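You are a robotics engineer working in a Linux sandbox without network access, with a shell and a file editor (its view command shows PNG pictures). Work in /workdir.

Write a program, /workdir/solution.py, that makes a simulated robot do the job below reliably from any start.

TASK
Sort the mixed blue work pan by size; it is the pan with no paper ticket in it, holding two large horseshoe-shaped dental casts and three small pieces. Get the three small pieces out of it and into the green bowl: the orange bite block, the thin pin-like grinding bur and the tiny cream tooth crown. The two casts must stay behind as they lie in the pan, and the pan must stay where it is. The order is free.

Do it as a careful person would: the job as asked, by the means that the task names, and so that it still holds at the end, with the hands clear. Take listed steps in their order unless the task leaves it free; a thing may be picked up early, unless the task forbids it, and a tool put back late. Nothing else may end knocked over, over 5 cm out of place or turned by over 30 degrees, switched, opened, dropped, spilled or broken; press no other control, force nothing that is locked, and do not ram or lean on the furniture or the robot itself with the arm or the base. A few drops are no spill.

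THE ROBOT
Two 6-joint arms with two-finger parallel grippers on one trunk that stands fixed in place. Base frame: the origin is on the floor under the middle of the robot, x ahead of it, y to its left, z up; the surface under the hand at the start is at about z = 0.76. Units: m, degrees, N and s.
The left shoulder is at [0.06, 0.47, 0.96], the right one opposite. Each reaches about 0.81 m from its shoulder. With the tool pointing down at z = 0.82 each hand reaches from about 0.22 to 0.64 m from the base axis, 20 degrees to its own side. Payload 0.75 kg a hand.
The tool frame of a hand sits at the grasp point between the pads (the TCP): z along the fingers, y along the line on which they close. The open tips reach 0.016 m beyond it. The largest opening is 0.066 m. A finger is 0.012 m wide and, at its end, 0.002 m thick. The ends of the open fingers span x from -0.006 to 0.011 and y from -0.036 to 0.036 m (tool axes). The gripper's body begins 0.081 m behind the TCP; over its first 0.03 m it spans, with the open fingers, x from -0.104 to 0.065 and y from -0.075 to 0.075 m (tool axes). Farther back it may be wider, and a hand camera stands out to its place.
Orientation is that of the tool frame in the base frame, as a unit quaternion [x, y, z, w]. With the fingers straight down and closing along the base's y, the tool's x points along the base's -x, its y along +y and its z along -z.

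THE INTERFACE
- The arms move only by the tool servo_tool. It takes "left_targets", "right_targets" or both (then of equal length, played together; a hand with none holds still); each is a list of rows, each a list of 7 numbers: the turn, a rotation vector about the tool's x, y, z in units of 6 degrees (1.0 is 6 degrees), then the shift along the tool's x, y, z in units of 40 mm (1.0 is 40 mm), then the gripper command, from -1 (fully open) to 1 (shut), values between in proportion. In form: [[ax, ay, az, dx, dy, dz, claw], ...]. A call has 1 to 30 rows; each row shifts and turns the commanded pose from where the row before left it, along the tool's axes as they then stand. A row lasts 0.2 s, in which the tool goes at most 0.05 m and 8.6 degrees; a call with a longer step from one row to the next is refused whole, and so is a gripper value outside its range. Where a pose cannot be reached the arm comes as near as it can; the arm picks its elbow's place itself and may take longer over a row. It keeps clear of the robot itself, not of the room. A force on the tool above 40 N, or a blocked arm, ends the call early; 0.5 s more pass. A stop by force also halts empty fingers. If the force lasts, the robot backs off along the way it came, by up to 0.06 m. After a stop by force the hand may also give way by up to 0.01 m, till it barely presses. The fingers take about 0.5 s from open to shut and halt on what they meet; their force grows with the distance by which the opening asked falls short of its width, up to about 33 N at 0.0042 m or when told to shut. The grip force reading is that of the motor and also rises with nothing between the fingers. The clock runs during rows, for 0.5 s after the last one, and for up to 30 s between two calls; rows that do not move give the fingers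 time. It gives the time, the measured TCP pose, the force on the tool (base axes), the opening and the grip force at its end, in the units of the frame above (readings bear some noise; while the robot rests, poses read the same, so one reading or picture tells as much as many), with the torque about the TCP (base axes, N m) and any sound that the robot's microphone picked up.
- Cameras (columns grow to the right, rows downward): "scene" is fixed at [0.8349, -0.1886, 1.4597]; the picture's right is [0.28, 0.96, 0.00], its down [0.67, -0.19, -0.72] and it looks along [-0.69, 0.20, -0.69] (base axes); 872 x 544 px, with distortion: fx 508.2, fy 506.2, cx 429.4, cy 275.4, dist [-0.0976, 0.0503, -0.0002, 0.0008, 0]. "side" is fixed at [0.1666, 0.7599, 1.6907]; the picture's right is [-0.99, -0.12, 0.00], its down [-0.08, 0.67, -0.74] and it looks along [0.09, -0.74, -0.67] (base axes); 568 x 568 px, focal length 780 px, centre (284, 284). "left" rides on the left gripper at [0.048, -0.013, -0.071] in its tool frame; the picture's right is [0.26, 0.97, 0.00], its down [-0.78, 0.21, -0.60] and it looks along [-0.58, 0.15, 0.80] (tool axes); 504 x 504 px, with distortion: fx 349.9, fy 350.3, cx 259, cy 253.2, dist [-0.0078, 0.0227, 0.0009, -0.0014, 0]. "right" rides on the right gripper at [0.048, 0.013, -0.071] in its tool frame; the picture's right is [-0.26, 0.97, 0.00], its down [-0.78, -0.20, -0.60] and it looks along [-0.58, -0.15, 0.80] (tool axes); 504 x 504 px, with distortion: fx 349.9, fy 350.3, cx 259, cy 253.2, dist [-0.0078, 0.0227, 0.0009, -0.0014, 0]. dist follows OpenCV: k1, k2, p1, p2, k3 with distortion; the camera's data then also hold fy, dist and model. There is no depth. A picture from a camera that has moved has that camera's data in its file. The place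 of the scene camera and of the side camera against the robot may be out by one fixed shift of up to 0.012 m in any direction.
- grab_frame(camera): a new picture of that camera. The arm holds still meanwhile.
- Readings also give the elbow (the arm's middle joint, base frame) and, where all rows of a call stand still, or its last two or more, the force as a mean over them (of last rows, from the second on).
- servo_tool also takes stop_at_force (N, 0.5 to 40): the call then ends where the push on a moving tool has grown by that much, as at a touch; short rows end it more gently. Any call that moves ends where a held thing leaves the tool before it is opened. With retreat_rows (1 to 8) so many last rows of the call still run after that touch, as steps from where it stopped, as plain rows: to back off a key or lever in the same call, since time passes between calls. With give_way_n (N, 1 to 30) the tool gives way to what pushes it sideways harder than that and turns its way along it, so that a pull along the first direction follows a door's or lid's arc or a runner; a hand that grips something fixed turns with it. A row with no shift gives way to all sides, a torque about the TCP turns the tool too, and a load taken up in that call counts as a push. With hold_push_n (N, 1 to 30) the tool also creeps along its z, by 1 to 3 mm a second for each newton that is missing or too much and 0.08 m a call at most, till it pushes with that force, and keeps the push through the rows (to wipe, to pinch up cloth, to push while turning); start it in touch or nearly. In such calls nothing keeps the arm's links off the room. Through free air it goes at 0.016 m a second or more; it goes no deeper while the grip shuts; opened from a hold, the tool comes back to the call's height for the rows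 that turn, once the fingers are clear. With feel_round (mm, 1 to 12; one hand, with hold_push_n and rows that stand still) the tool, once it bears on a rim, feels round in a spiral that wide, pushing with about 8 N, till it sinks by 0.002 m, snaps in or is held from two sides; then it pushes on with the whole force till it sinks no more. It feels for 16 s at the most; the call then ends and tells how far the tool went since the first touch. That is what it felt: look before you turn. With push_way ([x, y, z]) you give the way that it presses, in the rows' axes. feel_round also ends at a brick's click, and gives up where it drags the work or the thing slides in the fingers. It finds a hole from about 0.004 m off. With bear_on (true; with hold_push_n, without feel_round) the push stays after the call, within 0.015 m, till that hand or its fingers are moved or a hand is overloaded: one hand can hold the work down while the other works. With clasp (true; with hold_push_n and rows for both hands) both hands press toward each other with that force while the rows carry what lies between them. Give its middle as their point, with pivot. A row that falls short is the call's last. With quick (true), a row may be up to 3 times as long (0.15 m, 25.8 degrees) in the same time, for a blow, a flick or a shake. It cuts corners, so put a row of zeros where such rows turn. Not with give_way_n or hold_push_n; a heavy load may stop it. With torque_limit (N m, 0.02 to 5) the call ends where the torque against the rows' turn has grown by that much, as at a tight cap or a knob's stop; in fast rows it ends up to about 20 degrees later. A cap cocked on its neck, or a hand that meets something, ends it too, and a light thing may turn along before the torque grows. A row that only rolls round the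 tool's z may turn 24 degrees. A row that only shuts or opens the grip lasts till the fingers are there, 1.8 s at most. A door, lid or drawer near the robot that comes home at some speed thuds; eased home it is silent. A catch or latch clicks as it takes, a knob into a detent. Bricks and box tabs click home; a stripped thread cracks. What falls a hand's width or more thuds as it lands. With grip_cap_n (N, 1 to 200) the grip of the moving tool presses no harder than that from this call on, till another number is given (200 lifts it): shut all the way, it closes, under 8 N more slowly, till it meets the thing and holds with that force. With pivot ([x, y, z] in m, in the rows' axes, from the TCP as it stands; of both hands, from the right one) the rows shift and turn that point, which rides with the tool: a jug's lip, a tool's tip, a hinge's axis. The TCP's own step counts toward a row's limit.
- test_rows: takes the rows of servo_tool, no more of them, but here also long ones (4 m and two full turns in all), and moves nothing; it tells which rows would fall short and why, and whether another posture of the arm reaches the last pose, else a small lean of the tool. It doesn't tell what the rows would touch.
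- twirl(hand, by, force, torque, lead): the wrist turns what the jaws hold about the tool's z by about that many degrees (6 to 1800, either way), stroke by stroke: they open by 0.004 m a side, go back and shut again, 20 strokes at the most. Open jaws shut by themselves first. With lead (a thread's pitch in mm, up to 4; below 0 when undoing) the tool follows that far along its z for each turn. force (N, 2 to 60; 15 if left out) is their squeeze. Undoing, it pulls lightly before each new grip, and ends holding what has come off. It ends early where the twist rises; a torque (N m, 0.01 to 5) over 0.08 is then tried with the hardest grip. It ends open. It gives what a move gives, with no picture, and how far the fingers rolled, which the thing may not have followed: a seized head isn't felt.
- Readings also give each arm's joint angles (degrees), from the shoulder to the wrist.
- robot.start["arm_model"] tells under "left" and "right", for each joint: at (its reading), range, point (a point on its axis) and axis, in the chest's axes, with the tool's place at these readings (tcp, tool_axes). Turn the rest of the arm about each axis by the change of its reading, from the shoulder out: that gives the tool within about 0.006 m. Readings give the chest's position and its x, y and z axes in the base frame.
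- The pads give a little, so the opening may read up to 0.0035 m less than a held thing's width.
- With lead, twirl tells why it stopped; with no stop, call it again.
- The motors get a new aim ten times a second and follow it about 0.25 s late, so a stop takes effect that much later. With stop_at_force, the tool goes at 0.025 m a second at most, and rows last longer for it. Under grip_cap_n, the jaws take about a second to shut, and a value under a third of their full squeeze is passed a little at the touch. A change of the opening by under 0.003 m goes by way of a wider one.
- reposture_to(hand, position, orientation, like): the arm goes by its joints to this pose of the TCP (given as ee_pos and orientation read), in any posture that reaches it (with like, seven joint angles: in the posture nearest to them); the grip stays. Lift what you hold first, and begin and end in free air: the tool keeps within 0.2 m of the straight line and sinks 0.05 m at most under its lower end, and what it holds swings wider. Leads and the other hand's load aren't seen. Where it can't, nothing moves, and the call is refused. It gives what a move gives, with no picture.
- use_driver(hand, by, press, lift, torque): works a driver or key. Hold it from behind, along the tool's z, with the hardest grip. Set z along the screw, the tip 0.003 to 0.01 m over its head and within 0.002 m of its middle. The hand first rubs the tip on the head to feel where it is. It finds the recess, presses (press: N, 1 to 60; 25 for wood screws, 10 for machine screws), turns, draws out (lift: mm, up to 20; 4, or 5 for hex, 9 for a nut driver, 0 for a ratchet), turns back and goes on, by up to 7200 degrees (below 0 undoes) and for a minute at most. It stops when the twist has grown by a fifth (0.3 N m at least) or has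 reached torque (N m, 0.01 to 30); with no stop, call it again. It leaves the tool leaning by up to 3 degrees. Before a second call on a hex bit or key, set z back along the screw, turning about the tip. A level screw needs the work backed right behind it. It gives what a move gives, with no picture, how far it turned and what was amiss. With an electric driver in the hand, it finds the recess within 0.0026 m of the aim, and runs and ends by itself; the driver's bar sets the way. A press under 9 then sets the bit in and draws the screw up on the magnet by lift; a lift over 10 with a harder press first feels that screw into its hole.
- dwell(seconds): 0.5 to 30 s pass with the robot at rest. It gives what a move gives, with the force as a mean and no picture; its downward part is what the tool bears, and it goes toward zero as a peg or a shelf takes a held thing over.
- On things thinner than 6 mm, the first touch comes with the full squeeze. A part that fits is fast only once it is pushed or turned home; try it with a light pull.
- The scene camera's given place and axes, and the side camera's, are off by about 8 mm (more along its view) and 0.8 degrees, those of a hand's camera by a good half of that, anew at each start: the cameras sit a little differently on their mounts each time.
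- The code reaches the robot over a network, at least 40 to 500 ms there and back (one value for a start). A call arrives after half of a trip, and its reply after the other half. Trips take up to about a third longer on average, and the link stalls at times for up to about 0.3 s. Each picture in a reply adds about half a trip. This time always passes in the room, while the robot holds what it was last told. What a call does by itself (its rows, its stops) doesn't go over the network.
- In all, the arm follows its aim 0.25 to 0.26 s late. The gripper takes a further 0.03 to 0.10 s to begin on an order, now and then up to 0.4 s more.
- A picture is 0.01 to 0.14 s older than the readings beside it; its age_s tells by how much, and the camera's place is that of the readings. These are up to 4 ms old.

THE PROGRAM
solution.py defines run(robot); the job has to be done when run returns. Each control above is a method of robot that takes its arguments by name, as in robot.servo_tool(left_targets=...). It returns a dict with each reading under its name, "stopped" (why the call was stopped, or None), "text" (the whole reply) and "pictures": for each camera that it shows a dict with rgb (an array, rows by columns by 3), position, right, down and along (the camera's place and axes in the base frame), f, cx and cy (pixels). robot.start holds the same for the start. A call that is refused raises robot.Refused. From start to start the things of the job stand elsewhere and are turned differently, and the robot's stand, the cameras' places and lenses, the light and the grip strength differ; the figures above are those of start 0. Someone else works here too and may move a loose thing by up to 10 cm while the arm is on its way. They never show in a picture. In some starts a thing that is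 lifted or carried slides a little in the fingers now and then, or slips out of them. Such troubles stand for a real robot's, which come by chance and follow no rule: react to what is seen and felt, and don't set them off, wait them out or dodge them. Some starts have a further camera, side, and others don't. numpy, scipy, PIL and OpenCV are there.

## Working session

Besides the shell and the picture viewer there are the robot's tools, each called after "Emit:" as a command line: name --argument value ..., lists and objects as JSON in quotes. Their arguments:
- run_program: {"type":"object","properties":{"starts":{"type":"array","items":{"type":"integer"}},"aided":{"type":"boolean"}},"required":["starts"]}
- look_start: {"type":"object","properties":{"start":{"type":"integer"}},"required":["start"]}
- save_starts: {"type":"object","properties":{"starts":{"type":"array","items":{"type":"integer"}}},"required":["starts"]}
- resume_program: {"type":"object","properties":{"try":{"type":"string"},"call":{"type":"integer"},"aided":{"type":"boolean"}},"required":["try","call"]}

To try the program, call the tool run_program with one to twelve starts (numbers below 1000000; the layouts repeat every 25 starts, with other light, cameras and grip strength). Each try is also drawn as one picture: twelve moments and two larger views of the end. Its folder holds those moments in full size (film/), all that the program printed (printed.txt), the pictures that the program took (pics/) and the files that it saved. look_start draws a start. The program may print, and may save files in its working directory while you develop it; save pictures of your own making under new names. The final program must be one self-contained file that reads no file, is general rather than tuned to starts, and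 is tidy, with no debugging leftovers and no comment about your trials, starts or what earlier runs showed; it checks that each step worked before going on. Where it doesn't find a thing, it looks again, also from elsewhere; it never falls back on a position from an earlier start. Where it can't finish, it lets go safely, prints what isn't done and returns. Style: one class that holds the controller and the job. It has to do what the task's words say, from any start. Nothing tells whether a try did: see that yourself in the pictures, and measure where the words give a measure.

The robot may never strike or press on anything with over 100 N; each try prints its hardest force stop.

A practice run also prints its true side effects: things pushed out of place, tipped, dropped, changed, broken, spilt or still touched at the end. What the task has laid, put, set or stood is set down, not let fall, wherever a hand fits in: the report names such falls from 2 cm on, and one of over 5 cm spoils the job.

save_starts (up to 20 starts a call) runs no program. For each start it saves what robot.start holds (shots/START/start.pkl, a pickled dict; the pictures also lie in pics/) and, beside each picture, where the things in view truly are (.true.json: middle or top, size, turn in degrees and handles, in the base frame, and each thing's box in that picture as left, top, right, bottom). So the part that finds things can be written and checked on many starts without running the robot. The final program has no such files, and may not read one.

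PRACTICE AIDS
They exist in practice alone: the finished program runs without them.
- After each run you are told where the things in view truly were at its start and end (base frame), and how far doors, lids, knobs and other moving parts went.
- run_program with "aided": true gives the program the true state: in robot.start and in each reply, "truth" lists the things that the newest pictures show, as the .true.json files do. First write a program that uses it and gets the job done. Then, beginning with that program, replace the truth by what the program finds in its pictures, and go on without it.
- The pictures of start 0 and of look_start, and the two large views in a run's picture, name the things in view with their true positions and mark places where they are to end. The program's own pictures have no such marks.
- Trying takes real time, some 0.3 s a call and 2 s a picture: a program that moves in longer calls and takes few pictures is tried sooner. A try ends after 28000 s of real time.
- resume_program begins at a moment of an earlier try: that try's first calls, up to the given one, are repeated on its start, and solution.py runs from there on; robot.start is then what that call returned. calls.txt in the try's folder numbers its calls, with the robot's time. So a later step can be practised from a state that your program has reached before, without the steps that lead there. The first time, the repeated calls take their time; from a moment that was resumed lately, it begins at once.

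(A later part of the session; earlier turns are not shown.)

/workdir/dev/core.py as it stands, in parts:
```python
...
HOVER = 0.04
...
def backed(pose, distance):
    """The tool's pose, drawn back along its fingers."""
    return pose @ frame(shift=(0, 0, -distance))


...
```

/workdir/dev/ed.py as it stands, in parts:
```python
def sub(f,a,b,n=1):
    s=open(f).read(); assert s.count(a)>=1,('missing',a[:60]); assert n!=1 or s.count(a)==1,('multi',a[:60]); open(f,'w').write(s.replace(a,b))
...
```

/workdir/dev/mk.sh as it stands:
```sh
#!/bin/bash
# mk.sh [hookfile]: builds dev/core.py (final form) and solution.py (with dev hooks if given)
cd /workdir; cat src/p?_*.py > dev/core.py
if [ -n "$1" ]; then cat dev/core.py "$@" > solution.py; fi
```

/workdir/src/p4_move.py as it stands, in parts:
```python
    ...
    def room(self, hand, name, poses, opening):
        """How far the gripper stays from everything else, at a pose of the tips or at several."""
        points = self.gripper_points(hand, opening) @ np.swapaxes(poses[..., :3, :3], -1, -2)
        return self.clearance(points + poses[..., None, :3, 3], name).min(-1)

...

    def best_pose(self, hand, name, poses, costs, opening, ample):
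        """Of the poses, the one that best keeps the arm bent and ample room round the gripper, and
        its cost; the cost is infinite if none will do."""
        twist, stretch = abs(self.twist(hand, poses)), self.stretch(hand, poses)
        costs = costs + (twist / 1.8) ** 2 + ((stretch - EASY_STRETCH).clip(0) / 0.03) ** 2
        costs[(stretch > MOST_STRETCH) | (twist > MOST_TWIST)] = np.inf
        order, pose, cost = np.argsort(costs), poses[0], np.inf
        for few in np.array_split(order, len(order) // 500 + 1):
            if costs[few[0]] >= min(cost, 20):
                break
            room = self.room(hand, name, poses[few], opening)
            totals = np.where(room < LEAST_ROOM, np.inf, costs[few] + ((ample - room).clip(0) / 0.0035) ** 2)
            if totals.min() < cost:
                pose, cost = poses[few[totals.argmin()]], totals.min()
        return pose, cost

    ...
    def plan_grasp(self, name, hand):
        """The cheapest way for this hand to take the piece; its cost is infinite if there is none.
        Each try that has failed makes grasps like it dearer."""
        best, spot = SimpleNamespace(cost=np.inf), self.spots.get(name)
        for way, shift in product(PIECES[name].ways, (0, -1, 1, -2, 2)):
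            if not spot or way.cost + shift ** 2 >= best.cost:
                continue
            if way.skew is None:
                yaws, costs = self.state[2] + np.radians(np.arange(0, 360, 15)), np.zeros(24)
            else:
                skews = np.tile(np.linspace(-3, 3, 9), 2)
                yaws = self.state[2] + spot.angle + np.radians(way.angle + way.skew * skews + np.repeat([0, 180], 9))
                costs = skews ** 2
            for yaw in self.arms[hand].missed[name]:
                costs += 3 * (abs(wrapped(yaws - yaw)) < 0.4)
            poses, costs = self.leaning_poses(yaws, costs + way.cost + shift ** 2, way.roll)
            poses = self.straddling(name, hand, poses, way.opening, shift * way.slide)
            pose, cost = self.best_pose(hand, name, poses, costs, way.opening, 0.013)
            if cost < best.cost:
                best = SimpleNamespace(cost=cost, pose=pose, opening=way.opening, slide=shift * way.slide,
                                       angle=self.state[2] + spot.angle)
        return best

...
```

```bash
cd /workdir; export OMP_NUM_THREADS=1; cat > /tmp/e.py <<'E'
import sys; sys.path.insert(0,'dev')
from ed import *
f='src/p4_move.py'
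sub(f,'''    def best_pose(self, hand, name, poses, costs, opening, ample):
        """Of the poses, the one that best keeps the arm bent and ample room round the gripper, and
        its cost; the cost is infinite if none will do."""
''','''    def best_pose(self, hand, name, poses, costs, opening, ample, backs=(0,)):
        """Of the poses, the one that best keeps the arm bent and ample room round the gripper when
        drawn back by these distances, and its cost; the cost is infinite if none will do."""
''')
sub(f,'''            room = self.room(hand, name, poses[few], opening)
''','''            room = np.min([self.room(hand, name, backed(poses[few], back), opening) for back in backs], 0)
''')
sub(f,'self.best_pose(hand, name, poses, costs, way.opening, 0.013)','self.best_pose(hand, name, poses, costs, way.opening, 0.013, (0, HOVER))')
E
python /tmp/e.py; dev/mk.sh; time (python dev/path1.py 1 0 > /tmp/a.txt &  python dev/lamp4.py 4 5 2 > /tmp/b.txt; wait); cat /tmp/a.txt /tmp/b.txt | cut -c1-190 | head -70
```

```text
Still running in the background as job /tmp/bash_jobs.1000/f26fb506c61a (pid 9121).
```

```bash
cat /tmp/bash_jobs.1000/f26fb506c61a/stdout /tmp/bash_jobs.1000/f26fb506c61a/stderr
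```

```text
4 lamp in pan [0.018 0.2   0.497]
  path room 4 right bur 8 grasp room 7 stretch 0.839
  path room 4 right bite block 12 grasp room 15 stretch 0.915
  path room 4 right bite block 8 grasp room 10 stretch 0.854
  path room 4 right crown 7 grasp room 6 stretch 0.927
  path room 4 right bite block 6 grasp room 6 stretch 0.822
  path room 4 left bite block 28 grasp room 13 stretch 0.930
  path room 4 right bite block 11 grasp room 3 stretch 0.829
5 lamp in pan [0.018 0.2   0.497]
  path room 5 right bite block 12 grasp room 8 stretch 0.865
  path room 5 left bite block 21 grasp room 6 stretch 0.930
  path room 5 right bur 12 grasp room 3 stretch 0.884
  path room 5 left crown 16 grasp room 3 stretch 0.974
  path room 5 left bur 9 grasp room 6 stretch 0.928
  path room 5 right bite block 9 grasp room 2 stretch 0.914
  path room 5 right bur 6 grasp room 2 stretch 0.886
  path room 5 right bite block 11 grasp room 7 stretch 0.865
2 lamp in pan [0.018 0.2   0.497]
  path room 2 right bite block 12 grasp room 8 stretch 0.485
left feasible 0.67 cost 6.48 clear pct [33. 36. 39. 40. 55.]
right feasible 0.91 cost 7.28 clear pct [ 78.  80.  81.  90. 128.]
either 0.993 4.11

real	10m15.365s
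user	13m10.852s
sys	2m59.613s
```

```bash
cd /workdir; cp -r src dev/src_v7; dev/mk.sh dev/hook.py; python -c "import ast;ast.parse(open('solution.py').read())"
```

```text
(no output)
```

Emit:
run_program --starts '[100,101,102,104,105,106,107,108,109,118,119,120]'

```text
start 100: the program ran to its end; ended at 364 s after 142 calls; force stops 0; side effects: none; picture: runs/021_start100/film.png
truly, at the start (base frame, m): bite block middle [0.456, -0.06, 0.769], turned -90.0 degrees; green mixing bowl middle [0.303, -0.014, 0.803], turned 90.0 degrees; grinding bur middle [0.442, -0.005, 0.764], turned -90.0 degrees; porcelain crown middle [0.455, 0.04, 0.768], turned -90.0 degrees; dental cast middle [0.425, -0.179, 0.777], turned 61.0 degrees; dental cast middle [0.489, -0.125, 0.777], turned -79.0 degrees; lamp head middle [0.473, 0.14, 1.257], turned to -0.0 degrees (shut 0.0, open 35.0); blue work pan middle [0.455, -0.06, 0.797], turned 0.0 degrees; paper tissue middle [0.595, -0.142, 0.768]; blue spatula middle [0.608, -0.155, 0.771], turned 26.0 degrees; locking tweezers leaf middle [0.518, -0.355, 0.768], turned to 4.5 degrees (shut 0.0, open 4.0); paper tissue middle [0.62, -0.157, 0.769]; locking tweezers middle [0.514, -0.352, 0.761], turned 89.0 degrees; glass slab middle [0.622, -0.148, 0.763], turned -97.0 degrees; stirring stick middle [0.64, -0.287, 0.82], turned -1.0 degrees; stirring stick middle [0.64, -0.299, 0.819], turned 2.0 degrees
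truly, at the end (base frame, m): bite block middle [0.31, -0.013, 0.777], turned -88.0 degrees; green mixing bowl middle [0.303, -0.014, 0.803], turned 90.0 degrees; dental cast middle [0.428, -0.174, 0.777], turned 61.0 degrees; dental cast middle [0.493, -0.121, 0.777], turned -79.0 degrees; locking tweezers leaf middle [0.518, -0.355, 0.768], turned to 4.5 degrees (shut 0.0, open 4.0); locking tweezers middle [0.514, -0.352, 0.761], turned 89.0 degrees; powder jar lid middle [0.538, -0.444, 0.84], turned to 128.0 degrees (shut 0.0, open 170.0); syringe cap middle [0.514, 0.264, 0.767], turned 92.0 degrees; tweezers slide lock middle [0.517, -0.414, 0.765], slid to 0.0 (shut 0.0, open 0.08); stone die middle [0.533, 0.4, 0.773], turned -70.0 degrees; glaze syringe middle [0.516, 0.213, 0.767], turned 92.0 degrees; powder spoon middle [0.558, -0.424, 0.819], turned -81.0 degrees; pink flask lid middle [0.438, -0.643, 0.975], turned -90.0 degrees; porcelain powder jar middle [0.556, -0.41, 0.79], turned -160.0 degrees; ceramic-tipped tweezers leaf middle [0.535, 0.212, 0.767], turned to 4.5 degrees (shut 0.0, open 4.0); pink flask middle [0.438, -0.643, 0.866], turned -90.0 degrees
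truly, parts that move: lamp head turns from 0 (shut) to 35 (open) degrees: -0 at the start, -0 to -0 on the way, -0 at the end; locking tweezers leaf turns from 0 (shut) to 4 (open) degrees: 4.5 at the start, 4.5 to 4.5 on the way, 4.5 at the end; syringe plunger slides from 0 (shut) to 45 (open) mm: -0 at the start, -0 to -0 on the way, -0 at the end; ceramic-tipped tweezers leaf turns from 0 (shut) to 4 (open) degrees: 4.5 at the start, 4.5 to 4.5 on the way, 4.5 at the end; powder jar lid turns from 0 (shut) to 170 (open) degrees: 128 at the start, 128 to 128 on the way, 128 at the end; tweezers slide lock slides from 0 (shut) to 80 (open) mm: 0 at the start, 0 to 0 on the way, 0 at the end
All three pieces are in the bowl.
t 364.0 calls 142 []

start 101: the program ran to its end; ended at 276 s after 117 calls; force stops 0; side effects: none; picture: runs/021_start101/film.png
truly, at the start (base frame, m): bite block middle [0.406, 0.04, 0.769], turned -90.0 degrees; green mixing bowl middle [0.262, 0.08, 0.803], turned -90.0 degrees; grinding bur middle [0.392, 0.095, 0.764], turned -90.0 degrees; porcelain crown middle [0.405, 0.14, 0.768], turned -90.0 degrees; dental cast middle [0.375, -0.079, 0.777], turned 61.0 degrees; dental cast middle [0.439, -0.025, 0.777], turned -79.0 degrees; blue work pan middle [0.405, 0.04, 0.797], turned 0.0 degrees; lamp head middle [0.423, 0.24, 1.257], turned to -0.0 degrees (shut 0.0, open 35.0); lamp button middle [0.407, 0.2, 1.302], slid to -0.0 (shut 0.0, open 0.003); blue spatula middle [0.558, -0.055, 0.771], turned 26.0 degrees; paper tissue middle [0.545, -0.042, 0.768]; paper tissue middle [0.57, -0.057, 0.769]; glass slab middle [0.572, -0.048, 0.763], turned -97.0 degrees; stirring stick middle [0.59,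 -0.187, 0.82], turned -1.0 degrees; stirring stick middle [0.59, -0.199, 0.819], turned 2.0 degrees; locking tweezers leaf middle [0.468, -0.255, 0.768], turned to 4.5 degrees (shut 0.0, open 4.0)
truly, at the end (base frame, m): bite block middle [0.26, 0.079, 0.776], turned -89.0 degrees; green mixing bowl middle [0.262, 0.08, 0.803], turned -90.0 degrees; grinding bur middle [0.256, 0.08, 0.765], turned -90.0 degrees; dental cast middle [0.375, -0.077, 0.777], turned 61.0 degrees; dental cast middle [0.439, -0.024, 0.777], turned -79.0 degrees; pink flask middle [0.388, -0.543, 0.866], turned -90.0 degrees; powder jar lid middle [0.488, -0.344, 0.84], turned to 128.0 degrees (shut 0.0, open 170.0); syringe cap middle [0.464, 0.364, 0.767], turned 92.0 degrees; glaze syringe middle [0.466, 0.313, 0.767], turned 92.0 degrees; tweezers slide lock middle [0.467, -0.314, 0.765], slid to 0.0 (shut 0.0, open 0.08); orange lid middle [0.497, -0.463, 0.889], turned -90.0 degrees; ceramic-tipped tweezers leaf middle [0.485, 0.312, 0.767], turned to 4.5 degrees (shut 0.0, open 4.0); locking tweezers leaf middle [0.468, -0.255, 0.768], turned to 4.5 degrees (shut 0.0, open 4.0); lid middle [0.509, 0.272, 0.82], turned -115.0 degrees; syringe plunger middle [0.468, 0.235, 0.767], slid to -0.0 (shut 0.0, open 0.045); powder spoon middle [0.508, -0.324, 0.819], turned -81.0 degrees
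truly, parts that move: lamp head turns from 0 (shut) to 35 (open) degrees: -0 at the start, -0 to -0 on the way, -0 at the end; lamp button slides from 0 (shut) to 3 (open) mm: -0 at the start, -0 to -0 on the way, -0 at the end; locking tweezers leaf turns from 0 (shut) to 4 (open) degrees: 4.5 at the start, 4.5 to 4.5 on the way, 4.5 at the end; syringe plunger slides from 0 (shut) to 45 (open) mm: -0 at the start, -0 to -0 on the way, -0 at the end; ceramic-tipped tweezers leaf turns from 0 (shut) to 4 (open) degrees: 4.5 at the start, 4.5 to 4.5 on the way, 4.5 at the end; powder jar lid turns from 0 (shut) to 170 (open) degrees: 128 at the start, 128 to 128 on the way, 128 at the end; tweezers slide lock slides from 0 (shut) to 80 (open) mm: 0 at the start, 0 to 0 on the way, 0 at the end
All three pieces are in the bowl.
t 276.3 calls 117 []

start 102: the program ran to its end; ended at 274 s after 120 calls; force stops 0; side effects: none; picture: runs/021_start102/film.png
truly, at the start (base frame, m): bite block middle [0.386, -0.329, 0.769], turned -135.0 degrees; green mixing bowl middle [0.313, -0.199, 0.803], turned -135.0 degrees; grinding bur middle [0.415, -0.28, 0.764], turned -135.0 degrees; porcelain crown middle [0.456, -0.258, 0.768], turned -135.0 degrees; dental cast middle [0.28, -0.391, 0.777], turned 16.0 degrees; dental cast middle [0.363, -0.399, 0.777], turned -124.0 degrees; lamp button middle [0.5, -0.217, 1.302], slid to -0.0 (shut 0.0, open 0.003); lamp head middle [0.539, -0.2, 1.257], turned to -0.0 degrees (shut 0.0, open 35.0); stirring stick middle [0.356, -0.62, 0.82], turned -46.0 degrees; blue work pan middle [0.385, -0.329, 0.797], turned -45.0 degrees; stirring stick middle [0.347, -0.629, 0.819], turned -43.0 degrees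; blue spatula middle [0.426, -0.504, 0.771], turned -19.0 degrees; paper tissue middle [0.427, -0.486, 0.768]; powder jar lid middle [0.173, -0.659, 0.84], turned to 128.0 degrees (shut 0.0, open 170.0); paper tissue middle [0.433, -0.514, 0.769]; locking tweezers leaf middle [0.222, -0.581, 0.768], turned to 4.5 degrees (shut 0.0, open 4.0)
truly, at the end (base frame, m): bite block middle [0.316, -0.197, 0.778], turned -135.0 degrees; green mixing bowl middle [0.313, -0.199, 0.803], turned -135.0 degrees; dental cast middle [0.278, -0.393, 0.777], turned 16.0 degrees; dental cast middle [0.361, -0.401, 0.777], turned -124.0 degrees; blue work pan middle [0.383, -0.331, 0.797], turned -45.0 degrees; locking tweezers leaf middle [0.222, -0.581, 0.768], turned to 4.5 degrees (shut 0.0, open 4.0); locking tweezers middle [0.221, -0.577, 0.761], turned 44.0 degrees; blue spatula middle [0.426, -0.504, 0.771], turned -19.0 degrees; paper tissue middle [0.427, -0.486, 0.768]; paper tissue middle [0.433, -0.514, 0.769]; glass slab middle [0.441, -0.509, 0.763], turned -142.0 degrees; stirring stick middle [0.356, -0.62, 0.82], turned -46.0 degrees; tweezers slide lock middle [0.179, -0.623, 0.765], slid to 0.0 (shut 0.0, open 0.08); stirring stick middle [0.347, -0.629, 0.819], turned -43.0 degrees; powder jar lid middle [0.173, -0.659, 0.84], turned to 128.0 degrees (shut 0.0, open 170.0); powder spoon middle [0.201, -0.659, 0.819], turned -126.0 degrees
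truly, parts that move: lamp button slides from 0 (shut) to 3 (open) mm: -0 at the start, -0 to -0 on the way, -0 at the end; lamp head turns from 0 (shut) to 35 (open) degrees: -0 at the start, -0 to -0 on the way, -0 at the end; powder jar lid turns from 0 (shut) to 170 (open) degrees: 128 at the start, 128 to 128 on the way, 128 at the end; locking tweezers leaf turns from 0 (shut) to 4 (open) degrees: 4.5 at the start, 4.5 to 4.5 on the way, 4.5 at the end; tweezers slide lock slides from 0 (shut) to 80 (open) mm: 0 at the start, 0 to 0 on the way, 0 at the end; syringe plunger slides from 0 (shut) to 45 (open) mm: -0 at the start, -0 to -0 on the way, -0 at the end; ceramic-tipped tweezers leaf turns from 0 (shut) to 4 (open) degrees: 4.5 at the start, 4.5 to 4.5 on the way, 4.5 at the end
All three pieces are in the bowl.
t 273.6 calls 120 []

start 104: the program ran to its end; ended at 379 s after 144 calls; force stops 0; side effects: none; picture: runs/021_start104/film.png
truly, at the start (base frame, m): bite block middle [0.406, -0.01, 0.769], turned -90.0 degrees; green mixing bowl middle [0.262, 0.03, 0.803], turned -90.0 degrees; grinding bur middle [0.392, 0.045, 0.764], turned -90.0 degrees; porcelain crown middle [0.405, 0.09, 0.768], turned -90.0 degrees; dental cast middle [0.375, -0.129, 0.777], turned 61.0 degrees; dental cast middle [0.439, -0.075, 0.777], turned -79.0 degrees; lamp head middle [0.423, 0.19, 1.257], turned to -0.0 degrees (shut 0.0, open 35.0); lamp button middle [0.407, 0.15, 1.302], slid to -0.0 (shut 0.0, open 0.003); blue work pan middle [0.405, -0.01, 0.797], turned 0.0 degrees; paper tissue middle [0.545, -0.092, 0.768]; blue spatula middle [0.558, -0.105, 0.771], turned 26.0 degrees; paper tissue middle [0.57, -0.107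, 0.769]; glass slab middle [0.572, -0.098, 0.763], turned -97.0 degrees; stirring stick middle [0.59, -0.237, 0.82], turned -1.0 degrees; stirring stick middle [0.59, -0.249, 0.819], turned 2.0 degrees; locking tweezers leaf middle [0.468, -0.305, 0.768], turned to 4.5 degrees (shut 0.0, open 4.0)
truly, at the end (base frame, m): bite block middle [0.268, 0.028, 0.776], turned -111.0 degrees; green mixing bowl middle [0.262, 0.03, 0.803], turned -90.0 degrees; grinding bur middle [0.259, 0.028, 0.765], turned -90.0 degrees; porcelain crown middle [0.258, 0.037, 0.769], turned -33.0 degrees; dental cast middle [0.375, -0.128, 0.777], turned 61.0 degrees; dental cast middle [0.439, -0.074, 0.777], turned -79.0 degrees; powder jar lid middle [0.488, -0.394, 0.84], turned to 128.0 degrees (shut 0.0, open 170.0); pink flask lid middle [0.388, -0.593, 0.975], turned -90.0 degrees; tweezers slide lock middle [0.467, -0.364, 0.765], slid to 0.0 (shut 0.0, open 0.08); syringe cap middle [0.464, 0.314, 0.767], turned 92.0 degrees; locking tweezers leaf middle [0.468, -0.305, 0.768], turned to 4.5 degrees (shut 0.0, open 4.0); locking tweezers middle [0.464, -0.302, 0.761], turned 89.0 degrees; pink flask middle [0.388, -0.593, 0.866], turned -90.0 degrees; glaze syringe middle [0.466, 0.263, 0.767], turned 92.0 degrees; powder spoon middle [0.508, -0.374, 0.819], turned -81.0 degrees; porcelain powder jar middle [0.506, -0.36, 0.79], turned -160.0 degrees
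truly, parts that move: lamp head turns from 0 (shut) to 35 (open) degrees: -0 at the start, -0 to -0 on the way, -0 at the end; lamp button slides from 0 (shut) to 3 (open) mm: -0 at the start, -0 to -0 on the way, -0 at the end; locking tweezers leaf turns from 0 (shut) to 4 (open) degrees: 4.5 at the start, 4.5 to 4.5 on the way, 4.5 at the end; syringe plunger slides from 0 (shut) to 45 (open) mm: -0 at the start, -0 to -0 on the way, -0 at the end; ceramic-tipped tweezers leaf turns from 0 (shut) to 4 (open) degrees: 4.5 at the start, 4.5 to 4.5 on the way, 4.5 at the end; powder jar lid turns from 0 (shut) to 170 (open) degrees: 128 at the start, 128 to 128 on the way, 128 at the end; tweezers slide lock slides from 0 (shut) to 80 (open) mm: 0 at the start, 0 to 0 on the way, 0 at the end
All three pieces are in the bowl.
t 379.1 calls 144 ['STOP stopped in row 6 (left hand): the held thing left the t']

start 105: the program ran to its end; ended at 331 s after 128 calls; force stops 0; side effects: none; picture: runs/021_start105/film.png
truly, at the start (base frame, m): bite block middle [0.456, -0.01, 0.769], turned -90.0 degrees; green mixing bowl middle [0.312, 0.03, 0.803], turned -90.0 degrees; grinding bur middle [0.442, 0.045, 0.764], turned -90.0 degrees; porcelain crown middle [0.455, 0.09, 0.768], turned -90.0 degrees; dental cast middle [0.425, -0.129, 0.777], turned 61.0 degrees; dental cast middle [0.489, -0.075, 0.777], turned -79.0 degrees; lamp head middle [0.473, 0.19, 1.257], turned to -0.0 degrees (shut 0.0, open 35.0); blue work pan middle [0.455, -0.01, 0.797], turned 0.0 degrees; lamp button middle [0.457, 0.15, 1.302], slid to -0.0 (shut 0.0, open 0.003); lid middle [0.559, 0.222, 0.82], turned -115.0 degrees; syringe plunger middle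 [0.518, 0.185, 0.767], slid to -0.0 (shut 0.0, open 0.045); glaze syringe middle [0.516, 0.263, 0.767], turned 92.0 degrees; thinner bottle middle [0.559, 0.222, 0.792], turned -115.0 degrees; ceramic-tipped tweezers leaf middle [0.535, 0.262, 0.767], turned to 4.5 degrees (shut 0.0, open 4.0); syringe cap middle [0.514, 0.314, 0.767], turned 92.0 degrees; paper tissue middle [0.595, -0.092, 0.768]
truly, at the end (base frame, m): bite block middle [0.316, 0.03, 0.776], turned -79.0 degrees; green mixing bowl middle [0.313, 0.029, 0.803], turned -91.0 degrees; grinding bur middle [0.322, 0.028, 0.765], turned -81.0 degrees; porcelain crown middle [0.302, 0.025, 0.769], turned -82.0 degrees; dental cast middle [0.426, -0.133, 0.777], turned 61.0 degrees; dental cast middle [0.491, -0.08, 0.777], turned -79.0 degrees; powder jar lid middle [0.538, -0.394, 0.84], turned to 128.0 degrees (shut 0.0, open 170.0); pink flask middle [0.438, -0.593, 0.866], turned -90.0 degrees; locking tweezers leaf middle [0.518, -0.305, 0.768], turned to 4.5 degrees (shut 0.0, open 4.0); tweezers slide lock middle [0.517, -0.364, 0.765], slid to 0.0 (shut 0.0, open 0.08); syringe cap middle [0.514, 0.314, 0.767], turned 92.0 degrees; locking tweezers middle [0.514, -0.302, 0.761], turned 89.0 degrees; glaze syringe middle [0.516, 0.263, 0.767], turned 92.0 degrees; powder spoon middle [0.558, -0.374, 0.819], turned -81.0 degrees; porcelain powder jar middle [0.556, -0.36, 0.79], turned -160.0 degrees; orange lid middle [0.547, -0.513, 0.889], turned -90.0 degrees
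truly, parts that move: lamp head turns from 0 (shut) to 35 (open) degrees: -0 at the start, -0 to -0 on the way, -0 at the end; lamp button slides from 0 (shut) to 3 (open) mm: -0 at the start, -0 to -0 on the way, -0 at the end; syringe plunger slides from 0 (shut) to 45 (open) mm: -0 at the start, -0 to -0 on the way, -0 at the end; ceramic-tipped tweezers leaf turns from 0 (shut) to 4 (open) degrees: 4.5 at the start, 4.5 to 4.5 on the way, 4.5 at the end; locking tweezers leaf turns from 0 (shut) to 4 (open) degrees: 4.5 at the start, 4.5 to 4.5 on the way, 4.5 at the end; powder jar lid turns from 0 (shut) to 170 (open) degrees: 128 at the start, 128 to 128 on the way, 128 at the end; tweezers slide lock slides from 0 (shut) to 80 (open) mm: 0 at the start, 0 to 0 on the way, 0 at the end
All three pieces are in the bowl.
t 331.1 calls 128 []

start 106: the program ran to its end; ended at 312 s after 126 calls; force stops 0; side effects: none; picture: runs/021_start106/film.png
truly, at the start (base frame, m): bite block middle [0.406, 0.04, 0.769], turned -90.0 degrees; green mixing bowl middle [0.262, 0.08, 0.803], turned -90.0 degrees; grinding bur middle [0.392, 0.095, 0.764], turned -90.0 degrees; porcelain crown middle [0.405, 0.14, 0.768], turned -90.0 degrees; dental cast middle [0.375, -0.079, 0.777], turned 61.0 degrees; dental cast middle [0.439, -0.025, 0.777], turned -79.0 degrees; lamp head middle [0.423, 0.24, 1.257], turned to -0.0 degrees (shut 0.0, open 35.0); blue work pan middle [0.405, 0.04, 0.797], turned 0.0 degrees; lamp button middle [0.407, 0.2, 1.302], slid to -0.0 (shut 0.0, open 0.003); blue spatula middle [0.558, -0.055, 0.771], turned 26.0 degrees; paper tissue middle [0.545, -0.042, 0.768]; stirring stick middle [0.59, -0.187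, 0.82], turned -1.0 degrees; locking tweezers leaf middle [0.468, -0.255, 0.768], turned to 4.5 degrees (shut 0.0, open 4.0); stirring stick middle [0.59, -0.199, 0.819], turned 2.0 degrees; paper tissue middle [0.57, -0.057, 0.769]; locking tweezers middle [0.464, -0.252, 0.761], turned 89.0 degrees
truly, at the end (base frame, m): bite block middle [0.262, 0.079, 0.778], turned -91.0 degrees; green mixing bowl middle [0.262, 0.08, 0.803], turned -90.0 degrees; grinding bur middle [0.258, 0.078, 0.765], turned -90.0 degrees; porcelain crown middle [0.256, 0.086, 0.769], turned -40.0 degrees; dental cast middle [0.374, -0.075, 0.777], turned 61.0 degrees; dental cast middle [0.439, -0.022, 0.777], turned -79.0 degrees; pink flask lid middle [0.388, -0.543, 0.975], turned -90.0 degrees; pink flask middle [0.388, -0.543, 0.866], turned -90.0 degrees; powder jar lid middle [0.488, -0.344, 0.84], turned to 128.0 degrees (shut 0.0, open 170.0); syringe cap middle [0.464, 0.364, 0.767], turned 92.0 degrees; glaze syringe middle [0.466, 0.313, 0.767], turned 92.0 degrees; tweezers slide lock middle [0.467, -0.314, 0.765], slid to 0.0 (shut 0.0, open 0.08); orange lid middle [0.497, -0.463, 0.889], turned -90.0 degrees; locking tweezers leaf middle [0.468, -0.255, 0.768], turned to 4.5 degrees (shut 0.0, open 4.0); powder spoon middle [0.508, -0.324, 0.819], turned -81.0 degrees; locking tweezers middle [0.464, -0.252, 0.761], turned 89.0 degrees
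truly, parts that move: lamp head turns from 0 (shut) to 35 (open) degrees: -0 at the start, -0 to -0 on the way, -0 at the end; lamp button slides from 0 (shut) to 3 (open) mm: -0 at the start, -0 to -0 on the way, -0 at the end; locking tweezers leaf turns from 0 (shut) to 4 (open) degrees: 4.5 at the start, 4.5 to 4.5 on the way, 4.5 at the end; syringe plunger slides from 0 (shut) to 45 (open) mm: -0 at the start, -0 to -0 on the way, -0 at the end; ceramic-tipped tweezers leaf turns from 0 (shut) to 4 (open) degrees: 4.5 at the start, 4.5 to 4.5 on the way, 4.5 at the end; powder jar lid turns from 0 (shut) to 170 (open) degrees: 128 at the start, 128 to 128 on the way, 128 at the end; tweezers slide lock slides from 0 (shut) to 80 (open) mm: 0 at the start, 0 to 0 on the way, 0 at the end
All three pieces are in the bowl.
t 312.4 calls 126 []

start 107: the program ran to its end; ended at 275 s after 121 calls; force stops 0; side effects: none; picture: runs/021_start107/film.png
truly, at the start (base frame, m): bite block middle [0.386, -0.33, 0.769], turned -135.0 degrees; green mixing bowl middle [0.313, -0.199, 0.803], turned -135.0 degrees; grinding bur middle [0.415, -0.281, 0.764], turned -135.0 degrees; porcelain crown middle [0.456, -0.258, 0.768], turned -135.0 degrees; dental cast middle [0.28, -0.391, 0.777], turned 16.0 degrees; dental cast middle [0.363, -0.399, 0.777], turned -124.0 degrees; lamp head middle [0.539, -0.2, 1.257], turned to -0.0 degrees (shut 0.0, open 35.0); blue work pan middle [0.385, -0.329, 0.797], turned -45.0 degrees; stirring stick middle [0.356, -0.62, 0.82], turned -46.0 degrees; blue spatula middle [0.426, -0.504, 0.771], turned -19.0 degrees; stirring stick middle [0.347, -0.629, 0.819], turned -43.0 degrees; paper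 tissue middle [0.427, -0.486, 0.768]; paper tissue middle [0.433, -0.514, 0.769]; glass slab middle [0.441, -0.509, 0.763], turned -142.0 degrees; stain brush middle [0.573, -0.392, 0.783], turned -59.0 degrees; locking tweezers leaf middle [0.222, -0.581, 0.768], turned to 4.5 degrees (shut 0.0, open 4.0)
truly, at the end (base frame, m): bite block middle [0.31, -0.197, 0.773], turned -146.0 degrees; green mixing bowl middle [0.313, -0.199, 0.803], turned -135.0 degrees; porcelain crown middle [0.325, -0.214, 0.769], turned -117.0 degrees; dental cast middle [0.279, -0.393, 0.777], turned 16.0 degrees; dental cast middle [0.362, -0.4, 0.777], turned -124.0 degrees; blue work pan middle [0.384, -0.33, 0.797], turned -45.0 degrees; locking tweezers leaf middle [0.222, -0.581, 0.768], turned to 4.5 degrees (shut 0.0, open 4.0); locking tweezers middle [0.221, -0.577, 0.761], turned 44.0 degrees; blue spatula middle [0.426, -0.504, 0.771], turned -19.0 degrees; paper tissue middle [0.427, -0.486, 0.768]; paper tissue middle [0.433, -0.514, 0.769]; glass slab middle [0.441, -0.509, 0.763], turned -142.0 degrees; stirring stick middle [0.356, -0.62, 0.82], turned -46.0 degrees; stirring stick middle [0.347, -0.629, 0.819], turned -43.0 degrees; powder jar lid middle [0.173, -0.659, 0.84], turned to 128.0 degrees (shut 0.0, open 170.0); powder spoon middle [0.201, -0.659, 0.819], turned -126.0 degrees
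truly, parts that move: lamp head turns from 0 (shut) to 35 (open) degrees: -0 at the start, -0 to -0 on the way, -0 at the end; locking tweezers leaf turns from 0 (shut) to 4 (open) degrees: 4.5 at the start, 4.5 to 4.5 on the way, 4.5 at the end; powder jar lid turns from 0 (shut) to 170 (open) degrees: 128 at the start, 128 to 128 on the way, 128 at the end; syringe plunger slides from 0 (shut) to 45 (open) mm: -0 at the start, -0 to -0 on the way, -0 at the end; ceramic-tipped tweezers leaf turns from 0 (shut) to 4 (open) degrees: 4.5 at the start, 4.5 to 4.5 on the way, 4.5 at the end
All three pieces are in the bowl.
t 274.6 calls 121 []

start 108: the program ran to its end; ended at 371 s after 144 calls; force stops 0; side effects: none; picture: runs/021_start108/film.png
truly, at the start (base frame, m): bite block middle [0.456, -0.06, 0.769], turned -90.0 degrees; green mixing bowl middle [0.312, -0.02, 0.803], turned -90.0 degrees; grinding bur middle [0.442, -0.005, 0.764], turned -90.0 degrees; porcelain crown middle [0.455, 0.04, 0.768], turned -90.0 degrees; dental cast middle [0.425, -0.179, 0.777], turned 61.0 degrees; dental cast middle [0.489, -0.125, 0.777], turned -79.0 degrees; lamp head middle [0.473, 0.14, 1.257], turned to -0.0 degrees (shut 0.0, open 35.0); lamp button middle [0.457, 0.1, 1.302], slid to -0.0 (shut 0.0, open 0.003); blue work pan middle [0.455, -0.06, 0.797], turned 0.0 degrees; locking tweezers leaf middle [0.518, -0.355, 0.768], turned to 4.5 degrees (shut 0.0, open 4.0); locking tweezers middle [0.514, -0.352, 0.761], turned 89.0 degrees; powder jar lid middle [0.538, -0.444, 0.84], turned to 128.0 degrees (shut 0.0, open 170.0); stirring stick middle [0.64, -0.287, 0.82], turned -1.0 degrees; stirring stick middle [0.64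, -0.299, 0.819], turned 2.0 degrees; powder spoon middle [0.558, -0.424, 0.819], turned -81.0 degrees; blue spatula middle [0.608, -0.155, 0.771], turned 26.0 degrees
truly, at the end (base frame, m): bite block middle [0.312, -0.019, 0.775], turned -89.0 degrees; green mixing bowl middle [0.312, -0.02, 0.803], turned -90.0 degrees; dental cast middle [0.424, -0.179, 0.777], turned 62.0 degrees; dental cast middle [0.488, -0.124, 0.777], turned -78.0 degrees; locking tweezers leaf middle [0.518, -0.355, 0.768], turned to 4.5 degrees (shut 0.0, open 4.0); syringe cap middle [0.514, 0.264, 0.767], turned 91.0 degrees; locking tweezers middle [0.514, -0.352, 0.761], turned 89.0 degrees; powder jar lid middle [0.538, -0.444, 0.84], turned to 128.0 degrees (shut 0.0, open 170.0); tweezers slide lock middle [0.517, -0.415, 0.765], slid to 0.0 (shut 0.0, open 0.08); stone die middle [0.533, 0.399, 0.773], turned -70.0 degrees; glaze syringe middle [0.516, 0.213, 0.767], turned 91.0 degrees; powder spoon middle [0.558, -0.424, 0.819], turned -81.0 degrees; pink flask lid middle [0.438, -0.643, 0.975], turned -90.0 degrees; porcelain powder jar middle [0.556, -0.41, 0.79], turned -160.0 degrees; ceramic-tipped tweezers leaf middle [0.535, 0.212, 0.767], turned to 4.5 degrees (shut 0.0, open 4.0); pink flask middle [0.438, -0.643, 0.866], turned -90.0 degrees
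truly, parts that move: lamp head turns from 0 (shut) to 35 (open) degrees: -0 at the start, -0 to -0 on the way, -0 at the end; lamp button slides from 0 (shut) to 3 (open) mm: -0 at the start, -0 to -0 on the way, -0 at the end; locking tweezers leaf turns from 0 (shut) to 4 (open) degrees: 4.5 at the start, 4.5 to 4.5 on the way, 4.5 at the end; powder jar lid turns from 0 (shut) to 170 (open) degrees: 128 at the start, 128 to 128 on the way, 128 at the end; syringe plunger slides from 0 (shut) to 45 (open) mm: -0 at the start, -0 to -0 on the way, -0 at the end; ceramic-tipped tweezers leaf turns from 0 (shut) to 4 (open) degrees: 4.5 at the start, 4.5 to 4.5 on the way, 4.5 at the end; tweezers slide lock slides from 0 (shut) to 80 (open) mm: 0 at the start, 0 to 0 on the way, 0 at the end
All three pieces are in the bowl.
t 370.9 calls 144 []

start 109: the program ran to its end; ended at 277 s after 125 calls; force stops 0; side effects: none; picture: runs/021_start109/film.png
truly, at the start (base frame, m): bite block middle [0.406, -0.01, 0.769], turned -90.0 degrees; green mixing bowl middle [0.262, 0.03, 0.803], turned -90.0 degrees; grinding bur middle [0.392, 0.045, 0.764], turned -90.0 degrees; porcelain crown middle [0.405, 0.09, 0.768], turned -90.0 degrees; dental cast middle [0.375, -0.129, 0.777], turned 61.0 degrees; dental cast middle [0.439, -0.075, 0.777], turned -79.0 degrees; lamp head middle [0.423, 0.19, 1.257], turned to -0.0 degrees (shut 0.0, open 35.0); lamp button middle [0.407, 0.15, 1.302], slid to -0.0 (shut 0.0, open 0.003); blue work pan middle [0.405, -0.01, 0.797], turned 0.0 degrees; lid middle [0.509, 0.222, 0.82], turned -115.0 degrees; syringe plunger middle [0.468, 0.185, 0.767], slid to -0.0 (shut 0.0, open 0.045); glaze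 syringe middle [0.466, 0.263, 0.767], turned 92.0 degrees; thinner bottle middle [0.509, 0.222, 0.792], turned -115.0 degrees; ceramic-tipped tweezers leaf middle [0.485, 0.262, 0.767], turned to 4.5 degrees (shut 0.0, open 4.0); ceramic-tipped tweezers middle [0.489, 0.258, 0.761], turned -90.0 degrees; syringe cap middle [0.464, 0.314, 0.767], turned 92.0 degrees
truly, at the end (base frame, m): bite block middle [0.261, 0.028, 0.776], turned -89.0 degrees; green mixing bowl middle [0.262, 0.03, 0.803], turned -90.0 degrees; grinding bur middle [0.258, 0.032, 0.766], turned -93.0 degrees; dental cast middle [0.376, -0.134, 0.777], turned 61.0 degrees; dental cast middle [0.441, -0.081, 0.777], turned -79.0 degrees; powder jar lid middle [0.488, -0.394, 0.84], turned to 128.0 degrees (shut 0.0, open 170.0); pink flask lid middle [0.388, -0.593, 0.975], turned -90.0 degrees; tweezers slide lock middle [0.467, -0.364, 0.765], slid to 0.0 (shut 0.0, open 0.08); locking tweezers leaf middle [0.468, -0.305, 0.768], turned to 4.5 degrees (shut 0.0, open 4.0); syringe cap middle [0.464, 0.314, 0.767], turned 92.0 degrees; locking tweezers middle [0.464, -0.302, 0.761], turned 89.0 degrees; pink flask middle [0.388, -0.593, 0.866], turned -90.0 degrees; powder spoon middle [0.508, -0.374, 0.819], turned -81.0 degrees; glaze syringe middle [0.466, 0.263, 0.767], turned 92.0 degrees; porcelain powder jar middle [0.506, -0.36, 0.79], turned -160.0 degrees; orange lid middle [0.497, -0.513, 0.889], turned -90.0 degrees
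truly, parts that move: lamp head turns from 0 (shut) to 35 (open) degrees: -0 at the start, -0 to -0 on the way, -0 at the end; lamp button slides from 0 (shut) to 3 (open) mm: -0 at the start, -0 to -0 on the way, -0 at the end; syringe plunger slides from 0 (shut) to 45 (open) mm: -0 at the start, -0 to -0 on the way, -0 at the end; ceramic-tipped tweezers leaf turns from 0 (shut) to 4 (open) degrees: 4.5 at the start, 4.5 to 4.5 on the way, 4.5 at the end; locking tweezers leaf turns from 0 (shut) to 4 (open) degrees: 4.5 at the start, 4.5 to 4.5 on the way, 4.5 at the end; powder jar lid turns from 0 (shut) to 170 (open) degrees: 128 at the start, 128 to 128 on the way, 128 at the end; tweezers slide lock slides from 0 (shut) to 80 (open) mm: 0 at the start, 0 to 0 on the way, 0 at the end
All three pieces are in the bowl.
t 277.2 calls 125 []

start 118: the program ran to its end; ended at 323 s after 119 calls; force stops 0; side effects: none; picture: runs/021_start118/film.png
truly, at the start (base frame, m): bite block middle [0.456, -0.01, 0.769], turned -90.0 degrees; green mixing bowl middle [0.312, 0.03, 0.803], turned -90.0 degrees; grinding bur middle [0.442, 0.045, 0.764], turned -90.0 degrees; porcelain crown middle [0.455, 0.09, 0.768], turned -90.0 degrees; dental cast middle [0.425, -0.129, 0.777], turned 61.0 degrees; dental cast middle [0.489, -0.075, 0.777], turned -79.0 degrees; lamp head middle [0.473, 0.19, 1.257], turned to -0.0 degrees (shut 0.0, open 35.0); blue work pan middle [0.455, -0.01, 0.797], turned 0.0 degrees; upper lamp arm middle [0.574, 0.397, 1.281], turned to -0.0 degrees (shut 0.0, open 45.0); lid middle [0.559, 0.222, 0.82], turned -115.0 degrees; syringe plunger middle [0.518, 0.185, 0.767], slid to -0.0 (shut 0.0, open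 0.045); glaze syringe middle [0.516, 0.263, 0.767], turned 92.0 degrees; thinner bottle middle [0.559, 0.222, 0.792], turned -115.0 degrees; paper tissue middle [0.595, -0.092, 0.768]; blue spatula middle [0.608, -0.105, 0.771], turned 26.0 degrees; ceramic-tipped tweezers leaf middle [0.535, 0.262, 0.767], turned to 4.5 degrees (shut 0.0, open 4.0)
truly, at the end (base frame, m): bite block middle [0.323, 0.032, 0.773], turned -89.0 degrees; green mixing bowl middle [0.312, 0.03, 0.803], turned -90.0 degrees; grinding bur middle [0.32, 0.034, 0.766], turned -67.0 degrees; porcelain crown middle [0.304, 0.038, 0.769], turned -94.0 degrees; dental cast middle [0.426, -0.132, 0.777], turned 61.0 degrees; dental cast middle [0.49, -0.078, 0.777], turned -79.0 degrees; pink flask lid middle [0.438, -0.593, 0.975], turned -90.0 degrees; powder jar lid middle [0.538, -0.394, 0.84], turned to 128.0 degrees (shut 0.0, open 170.0); pink flask middle [0.438, -0.593, 0.866], turned -90.0 degrees; syringe cap middle [0.514, 0.314, 0.767], turned 92.0 degrees; tweezers slide lock middle [0.517, -0.364, 0.765], slid to 0.0 (shut 0.0, open 0.08); locking tweezers leaf middle [0.518, -0.305, 0.768], turned to 4.5 degrees (shut 0.0, open 4.0); locking tweezers middle [0.514, -0.302, 0.761], turned 89.0 degrees; glaze syringe middle [0.516, 0.263, 0.767], turned 92.0 degrees; powder spoon middle [0.558, -0.374, 0.819], turned -81.0 degrees; ceramic-tipped tweezers leaf middle [0.535, 0.262, 0.767], turned to 4.5 degrees (shut 0.0, open 4.0)
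truly, parts that move: lamp head turns from 0 (shut) to 35 (open) degrees: -0 at the start, -0 to -0 on the way, -0 at the end; upper lamp arm turns from 0 (shut) to 45 (open) degrees: -0 at the start, -0 to -0 on the way, -0 at the end; syringe plunger slides from 0 (shut) to 45 (open) mm: -0 at the start, -0 to -0 on the way, -0 at the end; ceramic-tipped tweezers leaf turns from 0 (shut) to 4 (open) degrees: 4.5 at the start, 4.5 to 4.5 on the way, 4.5 at the end; powder jar lid turns from 0 (shut) to 170 (open) degrees: 128 at the start, 128 to 128 on the way, 128 at the end; tweezers slide lock slides from 0 (shut) to 80 (open) mm: 0 at the start, 0 to 0 on the way, 0 at the end; locking tweezers leaf turns from 0 (shut) to 4 (open) degrees: 4.5 at the start, 4.5 to 4.5 on the way, 4.5 at the end
All three pieces are in the bowl.
t 322.5 calls 119 []

start 119: the program ran to its end; ended at 303 s after 122 calls; force stops 0; side effects: none; picture: runs/021_start119/film.png
truly, at the start (base frame, m): bite block middle [0.456, -0.01, 0.769], turned -90.0 degrees; green mixing bowl middle [0.312, 0.03, 0.803], turned -90.0 degrees; grinding bur middle [0.442, 0.045, 0.764], turned -90.0 degrees; porcelain crown middle [0.455, 0.09, 0.768], turned -90.0 degrees; dental cast middle [0.425, -0.129, 0.777], turned 61.0 degrees; dental cast middle [0.489, -0.075, 0.777], turned -79.0 degrees; lamp head middle [0.473, 0.19, 1.257], turned to -0.0 degrees (shut 0.0, open 35.0); lamp button middle [0.457, 0.15, 1.302], slid to -0.0 (shut 0.0, open 0.003); lid middle [0.559, 0.222, 0.82], turned -115.0 degrees; syringe plunger middle [0.518, 0.185, 0.767], slid to -0.0 (shut 0.0, open 0.045); glaze syringe middle [0.516, 0.263, 0.767], turned 92.0 degrees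; blue work pan middle [0.455, -0.01, 0.797], turned 0.0 degrees; thinner bottle middle [0.559, 0.222, 0.792], turned -115.0 degrees; ceramic-tipped tweezers leaf middle [0.535, 0.262, 0.767], turned to 4.5 degrees (shut 0.0, open 4.0); syringe cap middle [0.514, 0.314, 0.767], turned 92.0 degrees; ceramic-tipped tweezers middle [0.539, 0.258, 0.761], turned -90.0 degrees
truly, at the end (base frame, m): bite block middle [0.312, 0.034, 0.773], turned -85.0 degrees; green mixing bowl middle [0.312, 0.03, 0.803], turned -90.0 degrees; grinding bur middle [0.318, 0.029, 0.766], turned -80.0 degrees; porcelain crown middle [0.292, 0.031, 0.769], turned -172.0 degrees; dental cast middle [0.426, -0.133, 0.777], turned 61.0 degrees; dental cast middle [0.491, -0.079, 0.777], turned -79.0 degrees; pink flask lid middle [0.438, -0.593, 0.975], turned -90.0 degrees; powder jar lid middle [0.538, -0.394, 0.84], turned to 128.0 degrees (shut 0.0, open 170.0); pink flask middle [0.438, -0.593, 0.866], turned -90.0 degrees; syringe cap middle [0.514, 0.314, 0.767], turned 92.0 degrees; tweezers slide lock middle [0.517, -0.364, 0.765], slid to 0.0 (shut 0.0, open 0.08); locking tweezers leaf middle [0.518, -0.305, 0.768], turned to 4.5 degrees (shut 0.0, open 4.0); locking tweezers middle [0.514, -0.302, 0.761], turned 89.0 degrees; glaze syringe middle [0.516, 0.263, 0.767], turned 92.0 degrees; powder spoon middle [0.558, -0.374, 0.819], turned -81.0 degrees; ceramic-tipped tweezers leaf middle [0.535, 0.262, 0.767], turned to 4.5 degrees (shut 0.0, open 4.0)
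truly, parts that move: lamp head turns from 0 (shut) to 35 (open) degrees: -0 at the start, -0 to -0 on the way, -0 at the end; lamp button slides from 0 (shut) to 3 (open) mm: -0 at the start, -0 to -0 on the way, -0 at the end; syringe plunger slides from 0 (shut) to 45 (open) mm: -0 at the start, -0 to -0 on the way, -0 at the end; ceramic-tipped tweezers leaf turns from 0 (shut) to 4 (open) degrees: 4.5 at the start, 4.5 to 4.5 on the way, 4.5 at the end; locking tweezers leaf turns from 0 (shut) to 4 (open) degrees: 4.5 at the start, 4.5 to 4.5 on the way, 4.5 at the end; powder jar lid turns from 0 (shut) to 170 (open) degrees: 128 at the start, 128 to 128 on the way, 128 at the end; tweezers slide lock slides from 0 (shut) to 80 (open) mm: 0 at the start, 0 to 0 on the way, 0 at the end
All three pieces are in the bowl.
t 302.7 calls 122 []

start 120: the program ran to its end; ended at 287 s after 124 calls; force stops 0; side effects: none; picture: runs/021_start120/film.png
truly, at the start (base frame, m): bite block middle [0.456, -0.01, 0.769], turned -90.0 degrees; green mixing bowl middle [0.312, 0.03, 0.803], turned -90.0 degrees; grinding bur middle [0.442, 0.045, 0.764], turned -90.0 degrees; porcelain crown middle [0.455, 0.09, 0.768], turned -90.0 degrees; dental cast middle [0.425, -0.129, 0.777], turned 61.0 degrees; dental cast middle [0.489, -0.075, 0.777], turned -79.0 degrees; lamp head middle [0.473, 0.19, 1.257], turned to -0.0 degrees (shut 0.0, open 35.0); blue work pan middle [0.455, -0.01, 0.797], turned 0.0 degrees; lid middle [0.559, 0.222, 0.82], turned -115.0 degrees; syringe plunger middle [0.518, 0.185, 0.767], slid to -0.0 (shut 0.0, open 0.045); glaze syringe middle [0.516, 0.263, 0.767], turned 92.0 degrees; thinner bottle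 middle [0.559, 0.222, 0.792], turned -115.0 degrees; ceramic-tipped tweezers leaf middle [0.535, 0.262, 0.767], turned to 4.5 degrees (shut 0.0, open 4.0); locking tweezers leaf middle [0.518, -0.305, 0.768], turned to 4.5 degrees (shut 0.0, open 4.0)
truly, at the end (base frame, m): bite block middle [0.313, 0.025, 0.777], turned -85.0 degrees; green mixing bowl middle [0.312, 0.03, 0.803], turned -90.0 degrees; grinding bur middle [0.317, 0.03, 0.765], turned -67.0 degrees; dental cast middle [0.426, -0.134, 0.777], turned 61.0 degrees; dental cast middle [0.49, -0.08, 0.777], turned -79.0 degrees; syringe cap middle [0.514, 0.314, 0.767], turned 92.0 degrees; pink flask lid middle [0.438, -0.593, 0.975], turned -90.0 degrees; powder jar lid middle [0.538, -0.394, 0.84], turned to 128.0 degrees (shut 0.0, open 170.0); glaze syringe middle [0.516, 0.263, 0.767], turned 92.0 degrees; pink flask middle [0.438, -0.593, 0.866], turned -90.0 degrees; locking tweezers leaf middle [0.518, -0.305, 0.768], turned to 4.5 degrees (shut 0.0, open 4.0); tweezers slide lock middle [0.517, -0.364, 0.765], slid to 0.0 (shut 0.0, open 0.08); locking tweezers middle [0.514, -0.302, 0.761], turned 89.0 degrees; ceramic-tipped tweezers leaf middle [0.535, 0.262, 0.767], turned to 4.5 degrees (shut 0.0, open 4.0); powder spoon middle [0.558, -0.374, 0.819], turned -81.0 degrees; ceramic-tipped tweezers middle [0.539, 0.258, 0.761], turned -90.0 degrees
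truly, parts that move: lamp head turns from 0 (shut) to 35 (open) degrees: -0 at the start, -0 to -0 on the way, -0 at the end; syringe plunger slides from 0 (shut) to 45 (open) mm: -0 at the start, -0 to -0 on the way, -0 at the end; ceramic-tipped tweezers leaf turns from 0 (shut) to 4 (open) degrees: 4.5 at the start, 4.5 to 4.5 on the way, 4.5 at the end; locking tweezers leaf turns from 0 (shut) to 4 (open) degrees: 4.5 at the start, 4.5 to 4.5 on the way, 4.5 at the end; powder jar lid turns from 0 (shut) to 170 (open) degrees: 128 at the start, 128 to 128 on the way, 128 at the end; tweezers slide lock slides from 0 (shut) to 80 (open) mm: 0 at the start, 0 to 0 on the way, 0 at the end
All three pieces are in the bowl.
t 286.5 calls 124 []
```

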